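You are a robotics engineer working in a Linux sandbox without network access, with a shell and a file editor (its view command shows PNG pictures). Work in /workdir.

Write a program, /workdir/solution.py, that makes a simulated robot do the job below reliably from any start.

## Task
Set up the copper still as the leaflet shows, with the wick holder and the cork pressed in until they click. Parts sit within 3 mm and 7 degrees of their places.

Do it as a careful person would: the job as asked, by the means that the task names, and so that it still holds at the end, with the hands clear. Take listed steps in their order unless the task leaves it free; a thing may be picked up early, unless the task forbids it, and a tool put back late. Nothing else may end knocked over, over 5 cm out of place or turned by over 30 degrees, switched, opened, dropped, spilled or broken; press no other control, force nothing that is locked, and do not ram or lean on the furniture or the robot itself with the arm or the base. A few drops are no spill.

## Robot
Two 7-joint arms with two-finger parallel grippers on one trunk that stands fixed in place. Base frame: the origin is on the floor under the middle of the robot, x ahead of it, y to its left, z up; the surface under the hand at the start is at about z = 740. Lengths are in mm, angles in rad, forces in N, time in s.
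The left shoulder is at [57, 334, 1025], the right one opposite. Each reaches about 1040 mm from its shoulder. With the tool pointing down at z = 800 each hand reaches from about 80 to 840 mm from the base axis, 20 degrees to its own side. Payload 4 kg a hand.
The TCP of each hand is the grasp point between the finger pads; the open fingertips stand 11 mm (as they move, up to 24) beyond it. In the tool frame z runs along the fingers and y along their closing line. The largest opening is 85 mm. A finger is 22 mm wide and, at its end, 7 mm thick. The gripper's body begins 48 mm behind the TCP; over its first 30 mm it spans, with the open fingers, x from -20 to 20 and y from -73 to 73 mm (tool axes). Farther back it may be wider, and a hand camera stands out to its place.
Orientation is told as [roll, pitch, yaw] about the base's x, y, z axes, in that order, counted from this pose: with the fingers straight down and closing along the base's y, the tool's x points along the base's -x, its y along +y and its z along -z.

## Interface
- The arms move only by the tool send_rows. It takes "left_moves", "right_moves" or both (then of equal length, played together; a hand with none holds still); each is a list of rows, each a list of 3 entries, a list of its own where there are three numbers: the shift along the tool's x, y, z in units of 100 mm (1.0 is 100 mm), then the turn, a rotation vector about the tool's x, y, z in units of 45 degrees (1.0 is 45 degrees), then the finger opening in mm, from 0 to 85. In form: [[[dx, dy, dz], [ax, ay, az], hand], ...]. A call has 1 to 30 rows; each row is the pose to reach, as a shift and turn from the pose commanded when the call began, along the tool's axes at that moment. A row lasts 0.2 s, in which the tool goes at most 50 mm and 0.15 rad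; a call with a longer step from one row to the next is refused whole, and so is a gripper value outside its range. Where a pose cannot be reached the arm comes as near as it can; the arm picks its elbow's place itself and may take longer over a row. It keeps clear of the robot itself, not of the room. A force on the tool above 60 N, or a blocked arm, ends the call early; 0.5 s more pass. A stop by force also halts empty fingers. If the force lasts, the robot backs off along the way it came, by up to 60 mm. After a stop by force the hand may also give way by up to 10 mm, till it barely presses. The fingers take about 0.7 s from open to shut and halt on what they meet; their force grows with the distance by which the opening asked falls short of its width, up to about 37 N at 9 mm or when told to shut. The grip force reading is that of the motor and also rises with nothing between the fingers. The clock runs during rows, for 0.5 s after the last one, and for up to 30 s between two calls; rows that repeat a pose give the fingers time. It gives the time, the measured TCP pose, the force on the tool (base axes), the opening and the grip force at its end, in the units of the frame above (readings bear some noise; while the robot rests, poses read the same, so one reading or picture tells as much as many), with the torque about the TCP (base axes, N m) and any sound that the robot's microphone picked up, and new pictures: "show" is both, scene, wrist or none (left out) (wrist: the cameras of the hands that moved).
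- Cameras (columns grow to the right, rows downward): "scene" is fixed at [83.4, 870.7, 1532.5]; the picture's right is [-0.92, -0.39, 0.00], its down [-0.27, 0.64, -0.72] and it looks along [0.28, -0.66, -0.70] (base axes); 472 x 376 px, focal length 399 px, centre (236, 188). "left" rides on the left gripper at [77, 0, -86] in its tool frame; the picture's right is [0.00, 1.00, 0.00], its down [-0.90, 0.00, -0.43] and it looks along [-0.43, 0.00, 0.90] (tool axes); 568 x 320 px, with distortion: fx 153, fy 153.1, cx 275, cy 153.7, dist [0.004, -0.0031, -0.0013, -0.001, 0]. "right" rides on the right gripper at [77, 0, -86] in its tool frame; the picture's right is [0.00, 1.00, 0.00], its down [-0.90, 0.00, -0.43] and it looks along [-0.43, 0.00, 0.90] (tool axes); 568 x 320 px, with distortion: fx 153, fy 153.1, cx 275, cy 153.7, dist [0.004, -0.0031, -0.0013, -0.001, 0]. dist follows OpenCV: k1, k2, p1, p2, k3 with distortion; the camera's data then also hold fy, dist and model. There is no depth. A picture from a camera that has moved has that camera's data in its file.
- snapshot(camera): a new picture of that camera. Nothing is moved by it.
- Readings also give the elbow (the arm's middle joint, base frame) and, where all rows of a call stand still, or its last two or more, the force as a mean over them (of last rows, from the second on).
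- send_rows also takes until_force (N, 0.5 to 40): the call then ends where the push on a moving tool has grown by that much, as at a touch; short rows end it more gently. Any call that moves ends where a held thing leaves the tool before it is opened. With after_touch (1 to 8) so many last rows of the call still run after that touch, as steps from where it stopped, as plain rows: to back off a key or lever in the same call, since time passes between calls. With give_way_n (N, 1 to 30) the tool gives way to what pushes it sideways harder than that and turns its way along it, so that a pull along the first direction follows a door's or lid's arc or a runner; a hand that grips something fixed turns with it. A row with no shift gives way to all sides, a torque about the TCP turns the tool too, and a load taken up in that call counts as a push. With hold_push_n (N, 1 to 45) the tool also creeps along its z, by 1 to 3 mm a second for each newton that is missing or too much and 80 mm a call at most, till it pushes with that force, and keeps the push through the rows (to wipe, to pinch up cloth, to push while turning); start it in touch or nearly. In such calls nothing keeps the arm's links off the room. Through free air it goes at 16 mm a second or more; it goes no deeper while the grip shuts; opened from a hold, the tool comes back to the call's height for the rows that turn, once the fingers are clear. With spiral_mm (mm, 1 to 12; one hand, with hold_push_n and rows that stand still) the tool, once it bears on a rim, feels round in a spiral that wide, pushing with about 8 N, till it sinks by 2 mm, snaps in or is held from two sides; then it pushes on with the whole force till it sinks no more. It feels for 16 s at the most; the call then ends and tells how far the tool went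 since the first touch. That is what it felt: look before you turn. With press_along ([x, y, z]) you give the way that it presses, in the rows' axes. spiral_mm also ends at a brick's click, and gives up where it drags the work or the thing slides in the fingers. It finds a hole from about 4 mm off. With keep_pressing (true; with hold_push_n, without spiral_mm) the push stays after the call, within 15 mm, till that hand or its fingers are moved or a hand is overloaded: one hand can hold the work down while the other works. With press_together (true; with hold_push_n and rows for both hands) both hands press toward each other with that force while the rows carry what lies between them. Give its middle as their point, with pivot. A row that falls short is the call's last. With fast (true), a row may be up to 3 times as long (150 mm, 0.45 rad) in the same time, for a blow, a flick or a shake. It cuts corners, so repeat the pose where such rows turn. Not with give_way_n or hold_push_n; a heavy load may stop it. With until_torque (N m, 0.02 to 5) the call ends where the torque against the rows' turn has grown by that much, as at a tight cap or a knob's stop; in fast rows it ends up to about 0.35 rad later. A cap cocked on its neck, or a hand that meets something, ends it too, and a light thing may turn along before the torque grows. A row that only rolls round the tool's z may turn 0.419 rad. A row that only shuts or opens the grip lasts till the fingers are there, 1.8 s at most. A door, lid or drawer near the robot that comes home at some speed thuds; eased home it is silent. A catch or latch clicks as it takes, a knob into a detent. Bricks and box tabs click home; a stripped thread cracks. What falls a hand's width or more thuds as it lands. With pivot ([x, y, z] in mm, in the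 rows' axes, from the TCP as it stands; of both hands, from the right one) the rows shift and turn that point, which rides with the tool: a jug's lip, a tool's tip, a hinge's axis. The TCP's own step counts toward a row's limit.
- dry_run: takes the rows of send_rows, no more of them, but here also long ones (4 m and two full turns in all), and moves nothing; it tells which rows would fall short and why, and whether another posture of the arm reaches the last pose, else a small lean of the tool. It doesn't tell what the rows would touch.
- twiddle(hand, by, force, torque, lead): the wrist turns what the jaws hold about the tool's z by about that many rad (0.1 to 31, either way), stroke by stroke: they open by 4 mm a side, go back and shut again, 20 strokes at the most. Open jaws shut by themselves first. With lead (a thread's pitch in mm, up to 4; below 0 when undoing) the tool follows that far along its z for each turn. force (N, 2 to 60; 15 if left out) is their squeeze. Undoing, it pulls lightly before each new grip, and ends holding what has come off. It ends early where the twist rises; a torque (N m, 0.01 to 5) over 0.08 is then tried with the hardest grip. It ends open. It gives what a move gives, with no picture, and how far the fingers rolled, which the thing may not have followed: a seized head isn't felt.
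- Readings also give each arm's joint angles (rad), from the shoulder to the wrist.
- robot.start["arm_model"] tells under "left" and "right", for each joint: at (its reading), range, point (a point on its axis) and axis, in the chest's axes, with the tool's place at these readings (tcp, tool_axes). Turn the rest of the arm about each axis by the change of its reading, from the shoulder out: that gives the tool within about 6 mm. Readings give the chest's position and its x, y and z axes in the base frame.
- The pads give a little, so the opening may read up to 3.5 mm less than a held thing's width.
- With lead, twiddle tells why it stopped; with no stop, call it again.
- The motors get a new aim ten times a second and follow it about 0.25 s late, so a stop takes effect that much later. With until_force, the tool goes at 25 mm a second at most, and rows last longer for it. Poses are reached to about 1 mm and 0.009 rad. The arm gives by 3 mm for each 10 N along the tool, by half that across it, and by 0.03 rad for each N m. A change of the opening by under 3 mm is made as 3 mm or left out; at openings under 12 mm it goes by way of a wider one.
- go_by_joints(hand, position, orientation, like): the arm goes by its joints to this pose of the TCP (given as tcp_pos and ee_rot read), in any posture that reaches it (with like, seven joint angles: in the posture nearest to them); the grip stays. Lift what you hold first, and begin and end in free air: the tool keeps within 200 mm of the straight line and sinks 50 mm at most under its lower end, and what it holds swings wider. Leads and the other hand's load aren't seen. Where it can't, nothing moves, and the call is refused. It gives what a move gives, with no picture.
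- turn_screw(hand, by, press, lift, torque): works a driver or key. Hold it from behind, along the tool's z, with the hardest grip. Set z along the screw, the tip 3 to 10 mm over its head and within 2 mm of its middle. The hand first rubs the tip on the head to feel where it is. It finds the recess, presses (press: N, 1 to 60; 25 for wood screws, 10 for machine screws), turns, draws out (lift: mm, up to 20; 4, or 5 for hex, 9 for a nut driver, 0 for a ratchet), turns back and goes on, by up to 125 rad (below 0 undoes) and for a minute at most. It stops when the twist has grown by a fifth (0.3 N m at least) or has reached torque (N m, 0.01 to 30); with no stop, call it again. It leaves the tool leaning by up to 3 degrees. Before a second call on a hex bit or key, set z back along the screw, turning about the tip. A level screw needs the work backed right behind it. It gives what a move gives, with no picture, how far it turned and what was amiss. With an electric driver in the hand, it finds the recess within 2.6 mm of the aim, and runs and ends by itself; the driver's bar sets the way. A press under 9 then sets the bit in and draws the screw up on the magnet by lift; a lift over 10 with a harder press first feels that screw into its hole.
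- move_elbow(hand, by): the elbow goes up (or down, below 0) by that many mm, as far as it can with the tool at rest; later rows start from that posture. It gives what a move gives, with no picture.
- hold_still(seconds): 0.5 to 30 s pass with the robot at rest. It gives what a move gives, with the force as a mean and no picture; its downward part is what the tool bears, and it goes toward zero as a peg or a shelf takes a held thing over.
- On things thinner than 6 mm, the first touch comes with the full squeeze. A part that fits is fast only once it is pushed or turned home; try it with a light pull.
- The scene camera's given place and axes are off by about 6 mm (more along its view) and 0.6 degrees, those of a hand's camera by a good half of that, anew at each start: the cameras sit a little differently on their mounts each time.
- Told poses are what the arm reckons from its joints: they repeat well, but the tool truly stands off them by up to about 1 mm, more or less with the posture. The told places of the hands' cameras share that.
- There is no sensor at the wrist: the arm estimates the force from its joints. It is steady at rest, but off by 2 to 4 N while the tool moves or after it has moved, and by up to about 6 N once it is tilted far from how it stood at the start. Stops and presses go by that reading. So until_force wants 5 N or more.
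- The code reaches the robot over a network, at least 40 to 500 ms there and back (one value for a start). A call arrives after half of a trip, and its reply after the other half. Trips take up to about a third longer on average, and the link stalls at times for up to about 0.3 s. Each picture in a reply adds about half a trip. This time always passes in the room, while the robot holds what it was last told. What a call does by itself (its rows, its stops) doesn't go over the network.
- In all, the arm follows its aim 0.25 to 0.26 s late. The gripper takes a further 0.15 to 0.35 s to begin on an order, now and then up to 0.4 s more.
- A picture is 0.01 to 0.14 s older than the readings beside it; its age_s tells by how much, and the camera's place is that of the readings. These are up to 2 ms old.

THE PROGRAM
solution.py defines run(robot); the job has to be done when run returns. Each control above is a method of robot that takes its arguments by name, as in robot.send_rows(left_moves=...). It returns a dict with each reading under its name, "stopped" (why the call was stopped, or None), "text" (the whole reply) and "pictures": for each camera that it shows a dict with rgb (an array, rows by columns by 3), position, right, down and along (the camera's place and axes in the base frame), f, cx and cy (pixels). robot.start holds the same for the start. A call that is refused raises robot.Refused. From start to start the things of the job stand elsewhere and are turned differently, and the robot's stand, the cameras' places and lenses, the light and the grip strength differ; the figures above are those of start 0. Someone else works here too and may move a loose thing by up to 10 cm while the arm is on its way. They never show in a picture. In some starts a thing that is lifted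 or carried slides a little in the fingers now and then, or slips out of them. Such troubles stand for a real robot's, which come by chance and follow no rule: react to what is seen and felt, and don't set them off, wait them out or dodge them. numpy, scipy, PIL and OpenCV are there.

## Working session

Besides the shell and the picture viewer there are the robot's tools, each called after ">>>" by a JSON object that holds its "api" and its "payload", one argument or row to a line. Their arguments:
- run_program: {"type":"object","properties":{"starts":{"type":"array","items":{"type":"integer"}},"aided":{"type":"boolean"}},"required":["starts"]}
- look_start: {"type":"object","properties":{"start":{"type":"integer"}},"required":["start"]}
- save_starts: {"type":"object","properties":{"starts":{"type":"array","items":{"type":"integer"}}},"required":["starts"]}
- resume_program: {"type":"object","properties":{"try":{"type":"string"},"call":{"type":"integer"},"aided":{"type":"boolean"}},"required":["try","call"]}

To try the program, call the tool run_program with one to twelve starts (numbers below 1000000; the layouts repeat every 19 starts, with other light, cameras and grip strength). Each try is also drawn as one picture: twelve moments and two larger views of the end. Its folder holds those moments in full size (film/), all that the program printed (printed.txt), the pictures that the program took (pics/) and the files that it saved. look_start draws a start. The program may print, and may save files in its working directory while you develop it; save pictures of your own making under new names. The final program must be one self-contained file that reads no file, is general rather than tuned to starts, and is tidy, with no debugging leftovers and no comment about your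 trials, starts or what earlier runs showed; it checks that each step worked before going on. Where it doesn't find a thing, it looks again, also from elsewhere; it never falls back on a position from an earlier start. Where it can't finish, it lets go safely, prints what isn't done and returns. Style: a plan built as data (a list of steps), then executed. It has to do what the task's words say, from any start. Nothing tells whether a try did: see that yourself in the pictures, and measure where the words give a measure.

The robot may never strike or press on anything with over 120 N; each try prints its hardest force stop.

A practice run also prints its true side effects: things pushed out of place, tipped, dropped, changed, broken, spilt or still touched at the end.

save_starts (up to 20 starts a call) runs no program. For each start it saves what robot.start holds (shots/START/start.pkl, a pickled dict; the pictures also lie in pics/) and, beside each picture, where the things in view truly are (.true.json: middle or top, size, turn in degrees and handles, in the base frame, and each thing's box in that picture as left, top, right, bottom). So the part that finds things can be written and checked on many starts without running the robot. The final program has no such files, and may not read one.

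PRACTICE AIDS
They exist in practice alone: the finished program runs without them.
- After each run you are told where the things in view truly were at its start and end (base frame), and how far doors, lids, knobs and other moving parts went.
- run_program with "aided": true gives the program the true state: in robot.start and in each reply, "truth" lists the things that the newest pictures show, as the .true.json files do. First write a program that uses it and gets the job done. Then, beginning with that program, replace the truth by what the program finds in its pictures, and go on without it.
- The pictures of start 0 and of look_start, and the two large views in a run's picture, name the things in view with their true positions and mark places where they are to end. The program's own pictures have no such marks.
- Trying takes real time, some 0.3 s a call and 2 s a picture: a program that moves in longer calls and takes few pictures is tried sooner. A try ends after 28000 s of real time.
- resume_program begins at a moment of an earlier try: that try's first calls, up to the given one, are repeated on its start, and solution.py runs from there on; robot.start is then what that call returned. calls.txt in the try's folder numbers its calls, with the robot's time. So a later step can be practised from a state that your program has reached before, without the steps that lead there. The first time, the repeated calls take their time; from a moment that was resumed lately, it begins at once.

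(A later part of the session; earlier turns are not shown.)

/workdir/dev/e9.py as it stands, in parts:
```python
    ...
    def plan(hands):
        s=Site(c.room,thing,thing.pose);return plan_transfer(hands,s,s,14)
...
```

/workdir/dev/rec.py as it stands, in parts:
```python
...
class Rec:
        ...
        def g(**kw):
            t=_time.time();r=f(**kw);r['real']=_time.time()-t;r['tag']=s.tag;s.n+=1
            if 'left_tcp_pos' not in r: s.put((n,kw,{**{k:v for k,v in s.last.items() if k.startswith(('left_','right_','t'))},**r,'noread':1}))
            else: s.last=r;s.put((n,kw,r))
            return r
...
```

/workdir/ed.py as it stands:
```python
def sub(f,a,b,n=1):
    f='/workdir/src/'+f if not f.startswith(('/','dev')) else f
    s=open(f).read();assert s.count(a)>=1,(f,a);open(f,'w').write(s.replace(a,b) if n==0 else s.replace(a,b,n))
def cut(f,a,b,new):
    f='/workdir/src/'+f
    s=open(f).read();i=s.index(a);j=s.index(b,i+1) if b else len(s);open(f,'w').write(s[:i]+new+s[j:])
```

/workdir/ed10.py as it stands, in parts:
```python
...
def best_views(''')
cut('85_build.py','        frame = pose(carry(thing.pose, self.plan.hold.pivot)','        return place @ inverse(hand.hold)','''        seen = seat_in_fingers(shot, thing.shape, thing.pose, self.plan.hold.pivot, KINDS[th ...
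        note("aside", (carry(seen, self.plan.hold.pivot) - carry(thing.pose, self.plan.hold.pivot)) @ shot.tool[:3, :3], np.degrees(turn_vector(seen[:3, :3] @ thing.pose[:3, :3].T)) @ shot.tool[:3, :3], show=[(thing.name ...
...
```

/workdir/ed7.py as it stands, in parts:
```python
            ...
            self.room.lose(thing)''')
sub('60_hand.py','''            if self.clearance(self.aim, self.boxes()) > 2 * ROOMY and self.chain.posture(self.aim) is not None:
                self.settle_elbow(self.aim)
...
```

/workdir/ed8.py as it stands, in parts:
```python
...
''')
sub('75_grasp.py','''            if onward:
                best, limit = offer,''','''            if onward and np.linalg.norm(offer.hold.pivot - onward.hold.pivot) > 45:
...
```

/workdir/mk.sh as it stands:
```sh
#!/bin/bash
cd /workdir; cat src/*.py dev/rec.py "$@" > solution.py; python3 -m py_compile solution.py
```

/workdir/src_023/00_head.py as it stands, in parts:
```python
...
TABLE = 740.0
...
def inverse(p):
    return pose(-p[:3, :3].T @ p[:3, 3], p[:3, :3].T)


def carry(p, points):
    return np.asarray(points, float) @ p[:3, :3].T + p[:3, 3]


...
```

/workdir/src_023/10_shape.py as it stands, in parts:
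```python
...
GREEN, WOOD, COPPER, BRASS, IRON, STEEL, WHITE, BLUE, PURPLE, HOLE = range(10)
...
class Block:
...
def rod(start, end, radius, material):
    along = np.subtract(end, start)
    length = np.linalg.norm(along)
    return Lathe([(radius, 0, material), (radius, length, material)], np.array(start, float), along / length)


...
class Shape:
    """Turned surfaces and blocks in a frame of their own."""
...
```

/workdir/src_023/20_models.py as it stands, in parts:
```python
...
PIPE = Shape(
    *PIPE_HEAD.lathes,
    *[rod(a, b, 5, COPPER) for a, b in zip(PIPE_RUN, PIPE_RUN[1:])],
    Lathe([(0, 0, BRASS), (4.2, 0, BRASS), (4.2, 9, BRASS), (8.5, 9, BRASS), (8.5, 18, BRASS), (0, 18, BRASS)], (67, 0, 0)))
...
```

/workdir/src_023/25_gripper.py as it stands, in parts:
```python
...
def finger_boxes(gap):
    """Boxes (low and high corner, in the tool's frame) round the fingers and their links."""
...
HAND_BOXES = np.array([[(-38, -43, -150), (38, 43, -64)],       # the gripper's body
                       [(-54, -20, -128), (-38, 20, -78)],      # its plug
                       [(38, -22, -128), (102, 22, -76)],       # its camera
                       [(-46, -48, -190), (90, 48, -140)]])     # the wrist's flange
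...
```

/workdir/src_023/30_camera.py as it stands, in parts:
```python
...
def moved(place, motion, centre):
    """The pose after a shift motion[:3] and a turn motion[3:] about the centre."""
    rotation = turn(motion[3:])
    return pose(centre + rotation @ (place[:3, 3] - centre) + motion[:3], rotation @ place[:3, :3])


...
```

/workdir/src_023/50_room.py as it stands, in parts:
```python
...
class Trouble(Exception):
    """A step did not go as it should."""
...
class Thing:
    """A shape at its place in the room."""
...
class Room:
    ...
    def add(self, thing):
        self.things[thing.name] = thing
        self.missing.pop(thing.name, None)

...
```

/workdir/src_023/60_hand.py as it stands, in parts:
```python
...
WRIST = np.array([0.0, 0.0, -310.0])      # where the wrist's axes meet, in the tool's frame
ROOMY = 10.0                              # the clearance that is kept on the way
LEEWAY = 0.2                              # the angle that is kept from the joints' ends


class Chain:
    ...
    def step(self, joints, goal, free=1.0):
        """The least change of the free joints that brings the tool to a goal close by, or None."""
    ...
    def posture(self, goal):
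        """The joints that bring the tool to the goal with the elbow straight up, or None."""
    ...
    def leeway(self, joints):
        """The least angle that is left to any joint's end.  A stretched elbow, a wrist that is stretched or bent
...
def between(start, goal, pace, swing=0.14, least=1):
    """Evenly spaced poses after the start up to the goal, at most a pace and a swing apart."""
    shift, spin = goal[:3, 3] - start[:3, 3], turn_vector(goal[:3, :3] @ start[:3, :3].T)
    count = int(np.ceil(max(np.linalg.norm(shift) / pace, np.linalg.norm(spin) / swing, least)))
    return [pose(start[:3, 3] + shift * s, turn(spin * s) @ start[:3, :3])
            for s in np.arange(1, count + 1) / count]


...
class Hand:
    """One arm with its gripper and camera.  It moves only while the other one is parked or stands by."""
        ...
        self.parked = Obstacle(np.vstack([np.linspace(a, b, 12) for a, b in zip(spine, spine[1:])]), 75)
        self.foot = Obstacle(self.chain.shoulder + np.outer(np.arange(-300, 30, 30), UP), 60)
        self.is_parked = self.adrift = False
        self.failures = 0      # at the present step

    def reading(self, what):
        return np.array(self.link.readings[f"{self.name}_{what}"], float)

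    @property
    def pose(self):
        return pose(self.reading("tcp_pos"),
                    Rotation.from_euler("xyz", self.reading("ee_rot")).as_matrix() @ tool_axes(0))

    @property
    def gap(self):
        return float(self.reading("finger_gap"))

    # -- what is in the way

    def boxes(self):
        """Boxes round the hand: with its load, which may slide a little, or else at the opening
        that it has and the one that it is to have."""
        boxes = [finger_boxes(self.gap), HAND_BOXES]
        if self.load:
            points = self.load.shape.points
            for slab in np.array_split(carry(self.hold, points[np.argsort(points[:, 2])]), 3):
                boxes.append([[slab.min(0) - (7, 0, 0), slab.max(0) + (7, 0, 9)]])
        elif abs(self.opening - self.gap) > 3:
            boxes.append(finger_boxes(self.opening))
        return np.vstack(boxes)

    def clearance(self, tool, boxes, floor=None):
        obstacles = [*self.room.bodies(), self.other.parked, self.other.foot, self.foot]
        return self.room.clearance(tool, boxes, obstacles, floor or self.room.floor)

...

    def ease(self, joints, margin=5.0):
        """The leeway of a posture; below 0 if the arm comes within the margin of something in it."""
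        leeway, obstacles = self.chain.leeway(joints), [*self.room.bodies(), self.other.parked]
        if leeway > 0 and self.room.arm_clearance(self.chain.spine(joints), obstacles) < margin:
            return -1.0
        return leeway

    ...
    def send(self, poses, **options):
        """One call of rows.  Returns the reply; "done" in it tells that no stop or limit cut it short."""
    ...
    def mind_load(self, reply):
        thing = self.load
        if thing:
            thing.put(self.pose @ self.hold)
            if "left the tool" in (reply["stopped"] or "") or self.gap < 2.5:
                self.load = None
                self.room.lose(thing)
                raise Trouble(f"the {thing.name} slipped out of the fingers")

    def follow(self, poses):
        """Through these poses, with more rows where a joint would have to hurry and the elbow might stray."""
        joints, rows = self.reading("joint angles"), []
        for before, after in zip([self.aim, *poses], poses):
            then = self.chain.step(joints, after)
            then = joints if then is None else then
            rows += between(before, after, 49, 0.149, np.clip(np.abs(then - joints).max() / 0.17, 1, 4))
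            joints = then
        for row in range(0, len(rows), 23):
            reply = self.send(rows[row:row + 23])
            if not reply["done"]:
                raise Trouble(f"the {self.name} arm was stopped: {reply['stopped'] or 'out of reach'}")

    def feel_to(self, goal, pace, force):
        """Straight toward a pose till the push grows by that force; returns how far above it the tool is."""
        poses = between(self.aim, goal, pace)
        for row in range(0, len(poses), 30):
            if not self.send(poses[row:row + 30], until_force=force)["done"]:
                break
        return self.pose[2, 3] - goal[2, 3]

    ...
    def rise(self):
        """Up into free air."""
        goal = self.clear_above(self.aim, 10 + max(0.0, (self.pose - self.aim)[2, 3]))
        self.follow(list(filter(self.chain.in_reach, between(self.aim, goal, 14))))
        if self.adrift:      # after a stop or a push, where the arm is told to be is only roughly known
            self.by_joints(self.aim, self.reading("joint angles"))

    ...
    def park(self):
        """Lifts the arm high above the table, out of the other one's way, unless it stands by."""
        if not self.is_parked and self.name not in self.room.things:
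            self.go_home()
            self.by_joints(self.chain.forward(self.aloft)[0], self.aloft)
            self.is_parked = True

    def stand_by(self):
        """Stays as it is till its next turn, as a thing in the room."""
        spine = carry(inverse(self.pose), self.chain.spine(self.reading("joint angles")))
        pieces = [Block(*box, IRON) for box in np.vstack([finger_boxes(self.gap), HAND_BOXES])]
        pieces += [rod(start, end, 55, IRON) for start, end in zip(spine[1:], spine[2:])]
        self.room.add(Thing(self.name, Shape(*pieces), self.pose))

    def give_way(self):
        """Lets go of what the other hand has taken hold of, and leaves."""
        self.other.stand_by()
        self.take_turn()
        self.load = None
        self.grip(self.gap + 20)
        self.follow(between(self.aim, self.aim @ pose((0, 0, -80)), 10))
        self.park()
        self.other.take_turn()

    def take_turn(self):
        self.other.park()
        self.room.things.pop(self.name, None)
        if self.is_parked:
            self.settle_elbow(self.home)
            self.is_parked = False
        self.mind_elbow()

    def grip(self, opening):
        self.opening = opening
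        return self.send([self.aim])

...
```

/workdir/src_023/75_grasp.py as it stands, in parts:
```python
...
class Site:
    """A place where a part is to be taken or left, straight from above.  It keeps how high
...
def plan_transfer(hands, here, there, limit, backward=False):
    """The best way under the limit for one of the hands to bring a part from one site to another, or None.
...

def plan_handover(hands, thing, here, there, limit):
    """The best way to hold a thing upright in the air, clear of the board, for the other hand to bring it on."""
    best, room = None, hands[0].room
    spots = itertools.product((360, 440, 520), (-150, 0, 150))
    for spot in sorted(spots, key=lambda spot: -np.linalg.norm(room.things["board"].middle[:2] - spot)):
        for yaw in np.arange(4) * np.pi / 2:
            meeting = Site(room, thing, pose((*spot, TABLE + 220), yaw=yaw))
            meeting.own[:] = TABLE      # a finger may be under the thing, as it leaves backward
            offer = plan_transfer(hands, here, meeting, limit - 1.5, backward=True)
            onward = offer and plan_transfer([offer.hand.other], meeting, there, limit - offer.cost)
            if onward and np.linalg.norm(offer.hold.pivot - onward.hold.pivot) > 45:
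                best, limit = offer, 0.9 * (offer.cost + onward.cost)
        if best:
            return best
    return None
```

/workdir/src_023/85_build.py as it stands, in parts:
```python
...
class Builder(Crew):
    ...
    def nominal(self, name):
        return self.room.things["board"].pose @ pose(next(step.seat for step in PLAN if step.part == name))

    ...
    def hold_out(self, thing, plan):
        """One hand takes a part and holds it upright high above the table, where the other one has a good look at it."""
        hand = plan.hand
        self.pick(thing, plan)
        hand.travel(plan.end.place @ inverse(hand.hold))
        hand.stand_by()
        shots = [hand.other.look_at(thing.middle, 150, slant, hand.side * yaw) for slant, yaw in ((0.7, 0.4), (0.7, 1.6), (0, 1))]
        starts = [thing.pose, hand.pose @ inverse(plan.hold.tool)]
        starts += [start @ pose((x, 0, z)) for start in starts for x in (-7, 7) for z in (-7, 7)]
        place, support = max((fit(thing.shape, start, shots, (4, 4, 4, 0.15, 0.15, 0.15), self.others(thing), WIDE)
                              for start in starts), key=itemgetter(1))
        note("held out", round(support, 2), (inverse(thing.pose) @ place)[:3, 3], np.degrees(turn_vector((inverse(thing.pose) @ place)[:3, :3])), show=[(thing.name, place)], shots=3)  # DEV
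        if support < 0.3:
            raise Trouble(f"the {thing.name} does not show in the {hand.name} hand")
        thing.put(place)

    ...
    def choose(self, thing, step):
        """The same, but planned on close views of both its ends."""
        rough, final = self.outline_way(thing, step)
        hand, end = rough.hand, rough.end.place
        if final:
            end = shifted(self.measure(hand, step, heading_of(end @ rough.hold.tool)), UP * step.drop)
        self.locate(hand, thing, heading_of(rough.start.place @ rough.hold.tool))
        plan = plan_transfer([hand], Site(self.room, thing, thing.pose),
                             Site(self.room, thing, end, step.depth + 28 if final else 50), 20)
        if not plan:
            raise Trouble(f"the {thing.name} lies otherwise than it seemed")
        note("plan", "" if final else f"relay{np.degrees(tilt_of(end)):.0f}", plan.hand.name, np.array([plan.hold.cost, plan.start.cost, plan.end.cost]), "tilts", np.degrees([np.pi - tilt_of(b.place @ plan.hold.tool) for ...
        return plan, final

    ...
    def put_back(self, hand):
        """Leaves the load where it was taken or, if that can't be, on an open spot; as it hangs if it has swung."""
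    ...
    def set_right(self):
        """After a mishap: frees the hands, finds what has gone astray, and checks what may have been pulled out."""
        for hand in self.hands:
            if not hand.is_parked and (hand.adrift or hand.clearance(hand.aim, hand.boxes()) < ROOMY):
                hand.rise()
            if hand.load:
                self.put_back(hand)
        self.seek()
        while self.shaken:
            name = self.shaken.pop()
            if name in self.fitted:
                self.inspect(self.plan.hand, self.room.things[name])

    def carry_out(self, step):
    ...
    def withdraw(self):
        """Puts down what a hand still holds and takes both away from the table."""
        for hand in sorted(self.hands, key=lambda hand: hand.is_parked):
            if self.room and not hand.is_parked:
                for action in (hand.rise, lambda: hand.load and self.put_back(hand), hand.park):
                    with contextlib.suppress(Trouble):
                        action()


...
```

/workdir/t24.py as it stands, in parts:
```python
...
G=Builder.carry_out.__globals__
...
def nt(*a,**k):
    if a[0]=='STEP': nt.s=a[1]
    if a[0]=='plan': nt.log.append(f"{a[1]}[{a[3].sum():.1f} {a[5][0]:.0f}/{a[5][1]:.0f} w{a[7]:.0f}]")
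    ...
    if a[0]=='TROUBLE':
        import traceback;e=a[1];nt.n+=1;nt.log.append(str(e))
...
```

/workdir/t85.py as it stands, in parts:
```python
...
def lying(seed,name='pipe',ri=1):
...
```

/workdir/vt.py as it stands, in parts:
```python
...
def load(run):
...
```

View /workdir/v/a.png

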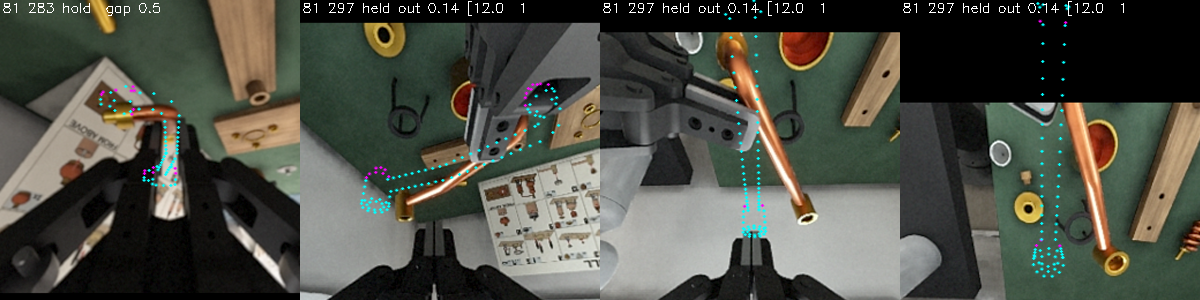

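```bash
cd /workdir && cat ed.py && cat > ed15.py <<'EOF'
from ed import *
# follow: back off after a stop; rise: as far as it gets
cut('60_hand.py','    def follow(self, poses):','    def feel_to(',
'''    def paced(self, poses):
        """The way through these poses, with more rows where a joint would have to hurry and the elbow might stray."""
        joints, rows = self.reading("joint angles"), []
        for before, after in zip([self.aim, *poses], poses):
            then = self.chain.step(joints, after)
            then = joints if then is None else then
            rows += between(before, after, 49, 0.149, np.clip(np.abs(then - joints).max() / 0.17, 1, 4))
            joints = then
        return rows

    def follow(self, poses):
        """Through these poses.  If the arm is stopped, it backs off along the way that it came."""
        rows = [self.aim, *self.paced(poses)]
        for row in range(1, len(rows), 23):
            reply = self.send(rows[row:row + 23])
            if not reply["done"]:
                reached = np.argmin([np.linalg.norm((p - self.pose) * (200, 200, 200, 1)) for p in rows[:row + 23]])
                self.send(self.paced(rows[reached::-1][:7])[:30])
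                raise Trouble(f"the {self.name} arm was stopped: {reply['stopped'] or 'out of reach'}")

''')
sub('60_hand.py','''        """Up into free air."""
''','''        """Up into free air, as far as the arm gets."""
''')
sub('60_hand.py','''        self.follow(list(filter(self.chain.in_reach, between(self.aim, goal, 14))))
''','''        rows = self.paced(list(filter(self.chain.in_reach, between(self.aim, goal, 14))))
        if rows:
            self.send(rows[:30])
''')
sub('60_hand.py','''        if not self.is_parked and self.name not in self.room.things:
''','''        if self.is_busy:
''')
sub('60_hand.py','''    # -- what is in the way
''','''    @property
    def is_busy(self):
        """Whether it is this hand's turn to move."""
        return not self.is_parked and self.name not in self.room.things

    # -- what is in the way
''')
sub('60_hand.py','''        """Stays as it is till its next turn, as a thing in the room."""''','''        """Stays as it is till its next turn; the arm and its load count as things in the room."""''')
sub('60_hand.py','''        self.room.add(Thing(self.name, Shape(*pieces), self.pose))
''','''        self.room.add(Thing(self.name, Shape(*pieces), self.pose))
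        self.room.add(self.load)
''')
sub('60_hand.py','''        self.other.stand_by()
        self.take_turn()
        self.load = None
        self.grip(self.gap + 20)
        self.follow(between(self.aim, self.aim @ pose((0, 0, -80)), 10))
''','''        self.load = None
        self.other.stand_by()
        self.take_turn()
        self.grip(self.gap + 20)
        self.send(between(self.aim, self.aim @ BACKED_OFF, 10))
''')
sub('60_hand.py','''        self.room.things.pop(self.name, None)
        if self.is_parked:''','''        if self.room.things.pop(self.name, None) and self.load:
            self.room.things.pop(self.load.name, None)
        if self.is_parked:''')
sub('60_hand.py','''LEEWAY = 0.2                              # the angle that is kept from the joints' ends
''','''LEEWAY = 0.2                              # the angle that is kept from the joints' ends
BACKED_OFF = pose((0, 0, -70))            # how a hand leaves what it has handed over
''')
sub('60_hand.py','''    def ease(self, joints, margin=5.0):''','''    def can_back_off(self, tool):
        """Whether the arm stays clear of the room and of the trunk when it leaves a pose backward."""
        tool = tool @ BACKED_OFF
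        return carry(tool, WRIST)[0] > 130 and self.ease(self.chain.posture(tool), 25) > LEEWAY

    def ease(self, joints, margin=5.0):''')
sub('75_grasp.py','''            onward = offer and plan_transfer([offer.hand.other], meeting, there, limit - offer.cost)
''','''            onward = (offer and offer.hand.can_back_off(offer.end.place @ offer.hold.tool)
                      and plan_transfer([offer.hand.other], meeting, there, limit - offer.cost))
''')
sub('85_build.py','''        for hand in self.hands:
            if not hand.is_parked and (hand.adrift or hand.clearance(hand.aim, hand.boxes()) < ROOMY):
                hand.rise()
            if hand.load:
                self.put_back(hand)
''','''        for hand in sorted(self.hands, key=lambda hand: not hand.is_busy):
            if hand.is_busy and (hand.adrift or hand.clearance(hand.aim, hand.boxes()) < ROOMY):
                hand.rise()
            if hand.load:
                self.put_back(hand)
''')
sub('85_build.py','''        for hand in sorted(self.hands, key=lambda hand: hand.is_parked):
            if self.room and not hand.is_parked:
                for action in (hand.rise, lambda: hand.load and self.put_back(hand), hand.park):
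                    with contextlib.suppress(Trouble):
                        action()
''','''        for hand in sorted(self.hands, key=lambda hand: not hand.is_busy) if self.room else ():
            for action in (lambda: hand.is_busy and hand.rise(), lambda: hand.load and self.put_back(hand), hand.park):
                with contextlib.suppress(Trouble):
                    action()
''')
sub('85_build.py','''        starts = [thing.pose, hand.pose @ inverse(plan.hold.tool)]
        starts += [start @ pose((x, 0, z)) for start in starts for x in (-7, 7) for z in (-7, 7)]
''','''        starts = [thing.pose, hand.pose @ inverse(plan.hold.tool)]
        starts += [start @ pose((x, 0, z)) for start in starts for x in (-7, 7) for z in (-7, 7)]
        starts += [moved(start, np.r_[0, 0, 0, hand.pose[:3, 1] * swing], carry(start, plan.hold.pivot))
                   for start in starts[:2] for swing in np.arange(-0.6, 0.7, 0.1)]
''')
sub('85_build.py','''Site(self.room, thing, end, step.depth + 28 if final else 50), 20)''','''Site(self.room, thing, end, step.depth + 28 if final else 50), 25)''')
EOF
python3 ed15.py && ./mk.sh dev/e12.py && grep -n "def moved" -A6 src/*.py && cat t85.py t24.py | head -90
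```

```text
def sub(f,a,b,n=1):
    f='/workdir/src/'+f if not f.startswith(('/','dev')) else f
    s=open(f).read();assert s.count(a)>=1,(f,a);open(f,'w').write(s.replace(a,b) if n==0 else s.replace(a,b,n))
def cut(f,a,b,new):
    f='/workdir/src/'+f
    s=open(f).read();i=s.index(a);j=s.index(b,i+1) if b else len(s);open(f,'w').write(s[:i]+new+s[j:])
src/30_camera.py:150:def moved(place, motion, centre):
src/30_camera.py-151-    """The pose after a shift motion[:3] and a turn motion[3:] about the centre."""
src/30_camera.py-152-    rotation = turn(motion[3:])
src/30_camera.py-153-    return pose(centre + rotation @ (place[:3, 3] - centre) + motion[:3], rotation @ place[:3, :3])
src/30_camera.py-154-
src/30_camera.py-155-
src/30_camera.py-156-def pixel_rates(shot, points, normals, centre):
from t24 import *
def lying(seed,name='pipe',ri=1):
    rng=np.random.default_rng(seed);i=[s.part for s in PLAN].index(name);st=PLAN[i];kind=KINDS[name];rest=kind.rests[ri]
    k=int(rng.integers(19));f,c=prep(k);R=c.room
    for s in PLAN[:i]: R.things[s.part].put(c.nominal(s.part));c.fitted.append(s.part);c.unracked.add(s.part)
    th=R.things[st.part];c.unracked.add(st.part);tree=cKDTree(np.vstack([b.points[:,:2] for b in R.bodies([th])]));o=th.middle.copy()
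    while 1:
        P=pose(yaw=rng.uniform(0,WHOLE))@rest;P=shifted(P,np.r_[o[:2]+rng.normal(0,50,2)-carry(P,th.shape.centre)[:2],TABLE]);th.put(P)
        d=tree.query(th.body.points[:,:2])[0].min()
        if d>3 and R.wall_clearance(th.body.points)>0 and th.middle[0]>R.table[:,0].min()+15: break
    return f,c,st,th,k,d
if __name__=='__main__':
    f,c,st,th,k,d=lying(int(sys.argv[1]));R=c.room
    print(k,d,th.middle,R.things['board'].middle,np.degrees(yaw_of(R.things['board'].pose)))
    t=time.time();here=Site(R,th,th.pose);print(time.time()-t,len(holds_of(here.kind)),time.time()-t)
    g=plan_transfer(c.hands,here,here,14);print(g and (g.hand.name,g.cost),time.time()-t)
    there=Site(R,th,c.nominal('pipe'),38)
    for yaw in np.arange(12)*np.pi/6:
        t=time.time();m=Site(R,th,pose((440,0,TABLE+220),yaw=yaw));o=plan_transfer(c.hands,here,m,22,backward=True);t1=time.time()-t
        w=o and plan_transfer([o.hand.other],m,there,20)
        print(round(yaw,1),o and (o.hand.name,round(o.cost,1),o.hold.pivot.round(),o.hand.chain.posture(o.end.place@o.hold.tool).round(1)),w and round(w.cost,1),round(t1,1),round(time.time()-t,1))
# dry run of motion on the fake robot (no vision)
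from t20 import *
import vt,fake,t20
G=Builder.carry_out.__globals__
G['fit']=lambda shape,place,*a,**k:(place,.7);G['fit_widely']=lambda shape,place,*a,**k:(place,.7);G['home_in']=lambda kind,place,*a,**k:(.7,place);G['slip_of']=lambda *a:None;G['gone_from']=lambda *a:False
G['Shot']=lambda pic,tool,gap,mount,h:type('S',(),{'tool':tool})
def settle(kind,P):
    sh=kind.shape;c=carry(P,sh.centre)
    if any(abs(r[2,:3]-P[2,:3]).max()<.02 for r in kind.rests) or not kind.period and any(abs(tilt_of(r)-tilt_of(P))<.02 for r in kind.rests): return P
    if kind.period: 
        if tilt_of(P)<kind.brink: r=kind.rests[0]
        else: r=min(kind.rests[1:],key=lambda r:abs(tilt_of(r)-tilt_of(P)))
    else:
        t=tilt_of(P);h=lambda t:carry(tipped(sh,t),sh.centre)[2];d=.02 if h(t+.02)<h(t) else -.02
        while h(t+d)<h(t): t+=d
        r=min(kind.rests,key=lambda r:abs(tilt_of(r)-t))
    Q=pose(yaw=np.arctan2(P[1,2],P[0,2])-np.arctan2(r[1,2],r[0,2]))@r
    return shifted(Q,np.r_[(c-carry(Q,sh.centre))[:2],TABLE])
G['lie_of']=lambda kind,places,*a:(.7,settle(kind,places[0]))
def nt(*a,**k):
    if a[0]=='STEP': nt.s=a[1]
    if a[0]=='plan': nt.log.append(f"{a[1]}[{a[3].sum():.1f} {a[5][0]:.0f}/{a[5][1]:.0f} w{a[7]:.0f}]")
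    if a[0]=='plan' and nt.loud and (a[1] and nt.s!='wick holder' or nt.s=='coil' or a[3].sum()>6): print('  ',nt.s,nt.log[-1])
    if a[0]=='TROUBLE':
        import traceback;e=a[1];nt.n+=1;nt.log.append(str(e))
        if nt.loud: print('  ',nt.s,*a[1:],[(x.name,x.lineno) for x in traceback.extract_tb(e.__traceback__)][2:] if isinstance(e,Exception) else '')
    if nt.n>2: raise KeyError
nt.loud=True;nt.log=[]
G['note']=nt
G['said']=lambda r:''
def prep(k):
    f,c=setup(k);c.__class__=Builder;c.plan=None;c.relayed=set();c.shaken=[];nt.n=0
    f.r['left_force']=f.r['right_force']=[0,0,0];f.r['stopped']=None;f.r['left_torque']=f.r['right_torque']=[0,0,0]
    for h in c.hands: h.settle_elbow(h.home)
    def pick(thing,plan): f.width=plan.hold.width;Builder.pick(c,thing,plan)
    def lower(hand,tool,depth,enough,bearable,beyond=5): hand.feel_to(tool,5,9);c.link.clicks+=k%2;return 0
    def press(hand,thing): Builder.press(c,hand,thing);c.link.clicks+=1
    c.pick=pick;c.lower=lower;c.press=press
    return f,c
if __name__=='__main__':
  for k in map(int,sys.argv[1:]):
    f,c=prep(k);t=time.time()
    try:
        for st in PLAN: c.carry_out(st)
        c.withdraw()
    except (Trouble,KeyError) as e: print('  ',st.part,'FAILED',[h.aim[:3,3].round() for h in c.hands])
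    print(k,f.n,'calls',round(f.t),'sim s',round(time.time()-t),'cpu','elbow',getattr(f,'elb',0),flush=True)
```

```bash
cd /workdir && export OMP_NUM_THREADS=1 OPENBLAS_NUM_THREADS=1; grep -l "lying(" t*.py; cat all24.sh all10.sh; cat t86.py; cat t20.py | head -40
```

```text
t5.py
t85.py
t86.py
export OMP_NUM_THREADS=1 OPENBLAS_NUM_THREADS=1; (timeout 1500 python3 t24.py 0 1 2 3 4 5 6 7 8 > o1.txt 2>&1 &  timeout 1500 python3 t24.py 9 10 11 12 13 14 15 16 17 18 > o2.txt 2>&1; wait); cat o1.txt o2.txt
(timeout 570 python3 t10.py 0 1 2 3 4 5 6 7 8 9 > o1.txt 2>&1 & timeout 570 python3 t10.py 10 11 12 13 14 15 16 17 18 > o2.txt 2>&1; wait); cat o1.txt o2.txt
from t85 import *
for seed in range(int(sys.argv[1]),int(sys.argv[2])):
    f,c,st,th,k,d=lying(seed,'pipe',1+2*(seed%2));R=c.room;t=time.time()
    here=Site(R,th,th.pose);there=Site(R,th,c.nominal('pipe'),38);g=plan_transfer(c.hands,here,here,20)
    o=g and plan_handover(c.hands,th,here,there,24)
    print(seed,k,round(d),th.middle.round(),'board',R.things['board'].middle[:2].round(),round(np.degrees(yaw_of(R.things['board'].pose))),g and (g.hand.name,round(g.cost,1)),o and (o.hand.name,round(o.cost,1),o.end.place[:2,3],round(np.degrees(yaw_of(o.end.place)))),[(h.name,(lambda p:p and round(p.cost,1))(plan_transfer([h],there,there,20))) for h in c.hands],round(time.time()-t),flush=True)
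from fake import *
from sv import RUNS
def setup(k):
    f=Fake(k);c=Crew(f);P=pickle.load(open(rundir(RUNS[k])+'/parts.pkl','rb'));fx,tb,ps=pickle.load(open(rundir(RUNS[k])+'/room2.pkl','rb'))
    c.know_table(tb);r=c.room;r.floor=TABLE+15
    for n,p in P.items():
        if n=='leaflet': r.add(Thing(n,LEAFLET,p,8))
        elif n=='board': r.add(Thing(n,BOARD,p))
        elif n in RACKS:
            r.add(Thing(n,RACKS[n][0],p))
            for m,at in RACKS[n][1].items(): r.add(Thing(m,KINDS[m].shape,p@pose(at)))
        else: r.add(Thing(n,KINDS[n].shape,p))
    return f,c
if __name__=='__main__':
  t=time.time();
  for k in map(int,sys.argv[1:]):
    f,c=setup(k);out=[];T=time.time()
    for st in PLAN:
        th=c.room.things[st.part];goal=c.room.things['board'].pose@pose(st.seat);t=time.time()
        A,B=Site(c.room,th,th.pose),Site(c.room,th,shifted(goal,UP*3.5*st.clicks),st.depth+25);tr=plan_transfer(c.hands,A,B,12)
        D=lambda tr:f'{tr.hand.name[0]} {tr.hold.cost:.1f}+{tr.start.cost:.1f}+{tr.end.cost:.1f} '+'/'.join('%.0f'%np.degrees(np.arccos(min(1,-(x.place@tr.hold.tool)[2,2]))) for x in(tr.start,tr.end))
        if not tr or tr.cost>3.6 or time.time()-t>2:
            o=f'{st.part[:5]} '+(D(tr) if tr else 'NONE')
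            if not tr or tr.start.cost>1.5:
                re=plan_relay(c.hands,th,A,B,tr.cost+1.5 if tr else 18);o+=' RELAY '+(D(re)+f' w{re.hold.width:.0f} ={re.total:.1f}' if re else 'NONE')
            out.append(o+f' {time.time()-t:.0f}s')
        th.put(goal)
    print(k,f'{time.time()-T:.0f}s','; '.join(out),flush=True)
```

```bash
cd /workdir && export OMP_NUM_THREADS=1 OPENBLAS_NUM_THREADS=1; cat > t122.py <<'EOF'
from t85 import *
G['leaflet_in']=lambda shots,place:(.5,place)
for seed in range(int(sys.argv[1]),int(sys.argv[2])):
    f,c,st,th,k,d=lying(seed,'pipe',1+2*(seed%2));t=time.time();nt.log=[]
    try: c.carry_out(st);c.withdraw();r='ok'
    except (Trouble,KeyError) as e: r='FAILED'
    print(seed,k,round(d),r,nt.log,round(time.time()-t),flush=True)
EOF
(timeout 500 python3 t122.py 0 8 > o1.txt 2>&1 & timeout 500 python3 t122.py 8 16 > o2.txt 2>&1; wait); cat o1.txt o2.txt | grep -v LEEWAY | cut -c1-220
```

```text
   pipe there is no way to take the pipe [('choose', 150), ('outline_way', 145)]
   pipe there is no way to take the pipe [('choose', 150), ('outline_way', 145)]
   pipe there is no way to take the pipe [('choose', 150), ('outline_way', 145)]
0 16 4 FAILED ['there is no way to take the pipe', 'there is no way to take the pipe', 'there is no way to take the pipe'] 144
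   pipe there is no way to take the pipe [('choose', 150), ('outline_way', 145)]
   pipe put back  
   pipe there is no way to take the pipe [('choose', 150), ('outline_way', 145)]
1 8 33 FAILED ['there is no way to take the pipe', 'put back', 'there is no way to take the pipe'] 22
2 15 15 ok ['[1.7 14/14 w10]'] 14
   pipe there is no way to take the pipe [('choose', 150), ('outline_way', 145)]
   pipe there is no way to take the pipe [('choose', 150), ('outline_way', 145)]
   pipe there is no way to take the pipe [('choose', 150), ('outline_way', 145)]
3 15 14 FAILED ['there is no way to take the pipe', 'there is no way to take the pipe', 'there is no way to take the pipe'] 137
   pipe the left arm finds no free way [('insert', 278), ('bring_over', 217), ('travel', 379)]
   pipe put back  
   pipe the left arm finds no free way [('insert', 278), ('bring_over', 217), ('travel', 379)]
4 13 11 FAILED ['[1.9 14/14 w10]', 'the left arm finds no free way', 'put back', '[1.6 14/14 w10]', 'the left arm finds no free way'] 58
   pipe the pipe lies otherwise than it seemed [('choose', 158)]
   pipe put back  
   pipe the pipe lies otherwise than it seemed [('choose', 158)]
5 12 7 FAILED ['the pipe lies otherwise than it seemed', 'put back', 'the pipe lies otherwise than it seemed'] 26
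6 8 46 ok ['[2.1 22/22 w10]'] 10
7 17 28 ok ['[1.9 14/14 w10]'] 9
   pipe there is no way to take the pipe [('choose', 150), ('outline_way', 145)]
   pipe put back  
   pipe there is no way to take the pipe [('choose', 150), ('outline_way', 145)]
8 13 58 FAILED ['there is no way to take the pipe', 'put back', 'there is no way to take the pipe'] 24
   pipe there is no way to take the pipe [('choose', 150), ('outline_way', 145)]
   pipe there is no way to take the pipe [('choose', 150), ('outline_way', 145)]
   pipe there is no way to take the pipe [('choose', 150), ('outline_way', 145)]
9 8 14 FAILED ['there is no way to take the pipe', 'there is no way to take the pipe', 'there is no way to take the pipe'] 143
10 14 36 ok ['[2.1 14/14 w10]'] 12
   pipe the pipe lies otherwise than it seemed [('choose', 158)]
   pipe put back  
   pipe the pipe lies otherwise than it seemed [('choose', 158)]
11 2 14 FAILED ['the pipe lies otherwise than it seemed', 'put back', 'the pipe lies otherwise than it seemed'] 27
12 11 8 ok ['[1.1 14/14 w10]'] 19
13 17 14 ok ['[3.1 0/0 w10]'] 11
14 2 17 ok ['[1.2 0/0 w10]'] 14
   pipe there is no way to take the pipe [('choose', 150), ('outline_way', 145)]
   pipe there is no way to take the pipe [('choose', 150), ('outline_way', 145)]
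   pipe there is no way to take the pipe [('choose', 150), ('outline_way', 145)]
15 17 11 FAILED ['there is no way to take the pipe', 'there is no way to take the pipe', 'there is no way to take the pipe'] 156
```

```bash
cd /workdir && export OMP_NUM_THREADS=1 OPENBLAS_NUM_THREADS=1; head -12 vt.py fake.py; cat src_023/*.py dev/rec.py dev/e12.py > solution.py; (timeout 250 python3 -c "
import sys
for a in (1,4,5):
    sys.argv=['',str(a),str(a+1)];exec(open('t122.py').read())
" > o1.txt 2>&1 & timeout 250 python3 -c "
import sys
for a in (8,11,15):
    sys.argv=['',str(a),str(a+1)];exec(open('t122.py').read())
" > o2.txt 2>&1; wait); cat o1.txt o2.txt | grep -v LEEWAY | cut -c1-220; ./mk.sh dev/e12.py
```

```text
==> vt.py <==
import pickle,glob,sys,time
import numpy as np
np.set_printoptions(precision=2,suppress=True,linewidth=160)
for f in sorted(glob.glob('/workdir/src/[0-9]*.py')): exec(compile(open(f).read(),f,'exec'))
def toolpose(r,n): return pose(r[n+'_tcp_pos'],Rotation.from_euler('xyz',r[n+'_ee_rot']).as_matrix()@np.diag([-1.,1,-1]))
def rundir(run): return (glob.glob(f'/workdir/runs/{run}')+glob.glob(f'/workdir/runs/{run}_*'))[0]
def readlog(run):
    f=open(rundir(run)+'/log.pkl','rb');log=[]
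    try:
        while 1: log.append(pickle.load(f))
    except (EOFError,pickle.UnpicklingError): pass
    return log[0] if isinstance(log[0],list) else log

==> fake.py <==
from vt import *
class Fake:
    class Refused(Exception): pass
    def __init__(f,k):
        s=f.start=pickle.load(open(f'/workdir/shots/{k%19}/start.pkl','rb'));f.r=dict(s);f.n=0;f.t=0
        f.ch={n:Chain(s['arm_model'][n],np.array(s['chest position'])) for n in('left','right')};f.q={n:f.ch[n].rest.copy() for n in f.ch};f.aim={n:f.ch[n].tool for n in f.ch}
    def set(f,n,P,g=None):
        f.aim[n]=P;f.r=dict(f.r);f.r.update({n+'_tcp_pos':P[:3,3].tolist(),n+'_ee_rot':Rotation.from_matrix(P[:3,:3]@tool_axes(0)).as_euler('xyz').tolist(),n+'_joint angles':f.q[n].tolist()})
        if g is not None: f.r[n+'_finger_gap']=g
    def send_rows(f,**k):
        f.n+=1
        for n in f.ch:
   pipe there is no way to take the pipe [('choose', 150), ('outline_way', 145)]
   pipe put back  
   pipe there is no way to take the pipe [('choose', 150), ('outline_way', 145)]
1 8 33 FAILED ['there is no way to take the pipe', 'put back', 'there is no way to take the pipe'] 21
   pipe the left arm finds no free way [('insert', 278), ('bring_over', 217), ('travel', 379)]
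   pipe put back  
   pipe the left arm finds no free way [('insert', 278), ('bring_over', 217), ('travel', 379)]
4 13 11 FAILED ['[1.9 14/14 w10]', 'the left arm finds no free way', 'put back', '[1.6 14/14 w10]', 'the left arm finds no free way'] 56
   pipe the pipe lies otherwise than it seemed [('choose', 158)]
   pipe put back  
   pipe the pipe lies otherwise than it seemed [('choose', 158)]
5 12 7 FAILED ['the pipe lies otherwise than it seemed', 'put back', 'the pipe lies otherwise than it seemed'] 27
   pipe there is no way to take the pipe [('choose', 150), ('outline_way', 145)]
   pipe put back  
   pipe there is no way to take the pipe [('choose', 150), ('outline_way', 145)]
8 13 58 FAILED ['there is no way to take the pipe', 'put back', 'there is no way to take the pipe'] 23
   pipe the pipe lies otherwise than it seemed [('choose', 158)]
   pipe put back  
   pipe the pipe lies otherwise than it seemed [('choose', 158)]
11 2 14 FAILED ['the pipe lies otherwise than it seemed', 'put back', 'the pipe lies otherwise than it seemed'] 25
   pipe there is no way to take the pipe [('choose', 150), ('outline_way', 145)]
   pipe there is no way to take the pipe [('choose', 150), ('outline_way', 145)]
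   pipe there is no way to take the pipe [('choose', 150), ('outline_way', 145)]
15 17 11 FAILED ['there is no way to take the pipe', 'there is no way to take the pipe', 'there is no way to take the pipe'] 158
```

```bash
cd /workdir && export OMP_NUM_THREADS=1 OPENBLAS_NUM_THREADS=1; sed -i "s#glob.glob('/workdir/src/\[0-9\]\*.py')#glob.glob('/workdir/'+__import__('os').environ.get('SRC','src')+'/[0-9]*.py')#" vt.py; sed -n 4p vt.py; sed -i 's/for seed in range(int(sys.argv\[1\]),int(sys.argv\[2\])):/for seed in map(int,sys.argv[1:]):/' t122.py; export SRC=src_023; (timeout 250 python3 t122.py 1 4 5 0 > o1.txt 2>&1 & timeout 250 python3 t122.py 8 11 15 9 > o2.txt 2>&1; wait); cat o1.txt o2.txt | grep -v "LEEWAY\|^  " | cut -c1-220
```

```text
for f in sorted(glob.glob('/workdir/'+__import__('os').environ.get('SRC','src')+'/[0-9]*.py')): exec(compile(open(f).read(),f,'exec'))
1 8 33 FAILED ['there is no way to take the pipe', 'put back', 'there is no way to take the pipe'] 21
4 13 11 ok ['[1.8 0/0 w10]'] 15
5 12 7 FAILED ['the pipe lies otherwise than it seemed', 'put back', 'the pipe lies otherwise than it seemed'] 30
0 16 4 FAILED ['there is no way to take the pipe', 'there is no way to take the pipe', 'there is no way to take the pipe'] 134
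8 13 58 ok ['[2.2 0/0 w10]'] 21
11 2 14 ok ['[1.1 14/14 w10]'] 5
15 17 11 FAILED ['there is no way to take the pipe', 'there is no way to take the pipe', 'there is no way to take the pipe'] 154
```

```bash
cd /workdir && export OMP_NUM_THREADS=1 OPENBLAS_NUM_THREADS=1; unset SRC; cat > ed16.py <<'EOF'
from ed import *
cut('60_hand.py','    def stand_by(self):','    def give_way(',
'''    def figure(self, tool, joints, gap):
        """The hand and the forearm as a thing in the room."""
        spine = carry(inverse(tool), self.chain.spine(joints))
        pieces = [Block(*box, IRON) for box in np.vstack([finger_boxes(gap), HAND_BOXES])]
        pieces += [rod(start, end, 55, IRON) for start, end in zip(spine[1:], spine[2:])]
        return Thing(self.name, Shape(*pieces), tool)

    def stand_by(self):
        """Stays as it is till its next turn; the arm and its load count as things in the room."""
        self.room.add(self.figure(self.pose, self.reading("joint angles"), self.gap))
        self.room.add(self.load)

''')
cut('75_grasp.py','def plan_handover(',None,
'''def plan_takeover(offer, thing, there, limit):
    """The best way for the other hand to bring on what one hand offers to it, or None."""
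    hand, room, tool = offer.hand, offer.hand.room, offer.end.place @ offer.hold.tool
    if not hand.can_back_off(tool):
        return None
    room.add(hand.figure(tool, hand.chain.posture(tool), offer.hold.width))
    onward = plan_transfer([hand.other], Site(room, thing, offer.end.place),
                           Site(room, thing, there.places[0], there.rise), limit)
    del room.things[hand.name]
    return onward


def plan_handover(hands, thing, here, there, limit):
    """The best way to hold a thing upright in the air, clear of the board, for the other hand to bring it on."""
    best, room = None, hands[0].room
    spots = itertools.product((360, 440, 520), (-150, -50, 50, 150, 280))
    for spot in sorted(spots, key=lambda spot: -np.linalg.norm(room.things["board"].middle[:2] - spot)):
        for yaw in np.arange(4) * np.pi / 2:
            meeting = Site(room, thing, pose((*spot, TABLE + 220), yaw=yaw))
            meeting.own[:] = TABLE      # a finger may be under the thing, as it leaves backward
            offer = plan_transfer(hands, here, meeting, limit - 1.5, backward=True)
            onward = offer and plan_takeover(offer, thing, there, limit - offer.cost)
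            if onward:
                best, limit = offer, 0.9 * (offer.cost + onward.cost)
        if best:
            return best
    return None
''')
EOF
python3 ed16.py; sed -i 's/if nt.n>2: raise KeyError/if nt.n>getattr(nt,"most",2): raise KeyError/' t24.py; sed -i 's/^for seed/nt.most=0\nfor seed/' t122.py;  (timeout 500 python3 t122.py 1 2 4 5 6 7 0 3 > o1.txt 2>&1 & timeout 500 python3 t122.py 8 10 11 12 13 14 15 9 > o2.txt 2>&1; wait); cat o1.txt o2.txt | grep -v "LEEWAY" | cut -c1-220
```

```text
1 8 33 ok ['[1.5 0/0 w10]'] 12
2 15 15 ok ['[1.6 14/14 w10]'] 7
   pipe the left arm finds no free way [('insert', 278), ('bring_over', 217), ('travel', 379)]
4 13 11 FAILED ['[2.0 14/14 w10]', 'the left arm finds no free way'] 25
5 12 7 ok ['[2.0 29/29 w10]'] 40
6 8 46 ok ['[2.1 22/22 w10]'] 10
7 17 28 ok ['[3.8 22/22 w10]'] 13
   pipe there is no way to take the pipe [('choose', 150), ('outline_way', 145)]
0 16 4 FAILED ['there is no way to take the pipe'] 63
   pipe there is no way to take the pipe [('choose', 150), ('outline_way', 145)]
3 15 14 FAILED ['there is no way to take the pipe'] 64
   pipe the left arm finds no free way [('insert', 278), ('bring_over', 217), ('travel', 379)]
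8 13 58 FAILED ['[2.0 14/14 w10]', 'the left arm finds no free way'] 28
10 14 36 ok ['[2.1 14/14 w10]'] 23
11 2 14 ok ['[2.7 22/22 w10]'] 7
12 11 8 ok ['[2.1 17/17 w10]'] 18
13 17 14 ok ['[1.7 29/29 w10]'] 13
14 2 17 ok ['[1.8 14/14 w10]'] 7
   pipe there is no way to take the pipe [('choose', 150), ('outline_way', 145)]
15 17 11 FAILED ['there is no way to take the pipe'] 70
   pipe there is no way to take the pipe [('choose', 150), ('outline_way', 145)]
9 8 14 FAILED ['there is no way to take the pipe'] 64
```

```bash
cd /workdir && export OMP_NUM_THREADS=1 OPENBLAS_NUM_THREADS=1; cat > t123.py <<'EOF'
from t85 import *
G['leaflet_in']=lambda shots,place:(.5,place)
nt.most=0
seed=4
f,c,st,th,k,d=lying(seed,'pipe',1+2*(seed%2))
orig=Hand.travel
def travel(h,goal):
    try: orig(h,goal)
    except Trouble:
        print(h.name,'at',h.aim[:3,3],h.reading('joint angles'),'goal',goal[:3,3],h.chain.posture(goal),h.chain.leeway(h.chain.posture(goal)),h.ease(h.chain.posture(goal)),'cl',h.clearance(goal,h.boxes()),h.clearance(h.aim,h.boxes()),list(h.room.things))
        raise
Hand.travel=travel
try: c.carry_out(st)
except KeyError: pass
for seed in (3,15,9,0):
    f,c,st,th,k,d=lying(seed,'pipe',1+2*(seed%2));R=c.room
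    here=Site(R,th,th.pose);g=plan_transfer(c.hands,here,here,30);there=Site(R,th,c.nominal('pipe'),38)
    print(seed,th.middle,R.things['board'].middle,g and (g.hand.name,g.cost),[(h.name,(lambda p:p and round(p.cost,1))(plan_transfer([h],there,there,20))) for h in c.hands])
EOF
python3 t123.py | grep -v LEEWAY
```

```text
left at [ 345.  400. 1070.] [-0.25 -0.03  0.    1.82 -0.    1.36  1.82] goal [ 662.39  128.42 1028.96] [ 0.2   0.84  0.    0.65 -0.25  1.64 -1.62] 0.4053402517336746 0.4053402517336746 cl -0.35099792 30.0 ['leaflet', 'board', 'leg rack', 'first leg', 'second leg', 'third leg', 'pipe rack', 'lid', 'lamp', 'dome', 'sieve', 'cork', 'funnel', 'basket', 'flask', 'wick holder', 'column', 'thermometer', 'boiler', 'tripod', 'coil', 'trivet', 'can']
   pipe the left arm finds no free way [('insert', 278), ('bring_over', 217), ('travel', 8), ('travel', 379)]
3 [ 740.85 -475.78  750.1 ] [596.36 -42.51 756.  ] None [('left', np.float64(1.0)), ('right', np.float64(1.1))]
15 [ 506.88 -352.9   750.1 ] [528.46 -35.18 756.  ] None [('left', np.float64(1.0)), ('right', np.float64(1.0))]
9 [ 820.01 -199.59  750.1 ] [638.59  78.47 756.  ] None [('left', np.float64(1.7)), ('right', np.float64(1.2))]
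0 [ 763.82 -194.38  750.1 ] [579.73  88.67 756.  ] ('right', np.float64(13.118520677481863)) [('left', np.float64(1.1)), ('right', np.float64(1.3))]
```

```bash
cd /workdir && export OMP_NUM_THREADS=1 OPENBLAS_NUM_THREADS=1; cat > ed17.py <<'EOF'
from ed import *
sub('60_hand.py','''            points = self.load.shape.points
            for slab in np.array_split(carry(self.hold, points[np.argsort(points[:, 2])]), 3):
''','''            points, (axis, count) = self.load.shape.points, (0, 5) if self.load.shape is PIPE else (2, 3)
            for slab in np.array_split(carry(self.hold, points[np.argsort(points[:, axis])]), count):
''')
EOF
python3 ed17.py; python3 t122.py 4 8 | grep -v LEEWAY; (timeout 500 python3 t24.py 0 1 2 3 4 5 6 7 8 > o1.txt 2>&1 &  timeout 500 python3 t24.py 9 10 11 12 13 14 15 16 17 18 > o2.txt 2>&1; wait); cat o1.txt o2.txt | grep -v LEEWAY | cut -c1-160
```

```text
4 13 11 ok ['[2.0 14/14 w10]'] 8
8 13 58 ok ['[2.0 14/14 w10]'] 9
   coil [2.9 33/57 w18]
0 553 calls 893 sim s 49 cpu elbow 3
   coil relay90[1.7 18/10 w42]
   coil [3.0 33/57 w18]
1 552 calls 886 sim s 61 cpu elbow 2
   coil [3.4 36/57 w18]
2 553 calls 883 sim s 44 cpu elbow 1
   wick holder relay0[7.8 47/43 w18]
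   coil [4.8 18/72 w18]
3 522 calls 825 sim s 46 cpu elbow 3
   coil relay90[4.0 18/10 w18]
   coil [3.0 47/43 w18]
4 586 calls 963 sim s 56 cpu elbow 2
   wick holder relay0[8.3 33/57 w18]
   coil [5.1 16/86 w18]
5 507 calls 808 sim s 40 cpu elbow 6
   coil relay90[1.2 25/25 w42]
   coil [3.0 47/43 w18]
6 560 calls 857 sim s 50 cpu elbow 1
   coil [3.0 47/43 w18]
7 520 calls 824 sim s 46 cpu elbow 7
   coil [3.0 33/57 w18]
8 567 calls 928 sim s 46 cpu elbow 1
   coil [4.0 18/72 w18]
9 479 calls 745 sim s 37 cpu elbow 2
   coil relay90[1.1 10/10 w42]
   coil [3.3 18/72 w18]
10 577 calls 911 sim s 53 cpu elbow 6
   coil [3.6 36/57 w18]
   cork relay0[4.7 47/43 w19]
11 541 calls 865 sim s 51 cpu elbow 3
   coil [3.1 33/57 w18]
12 529 calls 814 sim s 45 cpu elbow 8
   coil [3.0 33/57 w18]
13 542 calls 932 sim s 47 cpu elbow 8
   coil [2.9 33/57 w18]
14 508 calls 782 sim s 38 cpu elbow 3
   coil relay90[1.9 21/11 w42]
   coil [3.3 18/72 w18]
   thermometer [6.4 19/86 w29]
15 539 calls 884 sim s 47 cpu elbow 5
   coil relay90[3.3 11/10 w18]
   coil [3.1 33/57 w18]
16 553 calls 864 sim s 45 cpu elbow 1
   coil [5.7 24/72 w18]
17 504 calls 783 sim s 54 cpu elbow 3
   coil [5.3 19/86 w18]
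18 551 calls 854 sim s 47 cpu elbow 6
```

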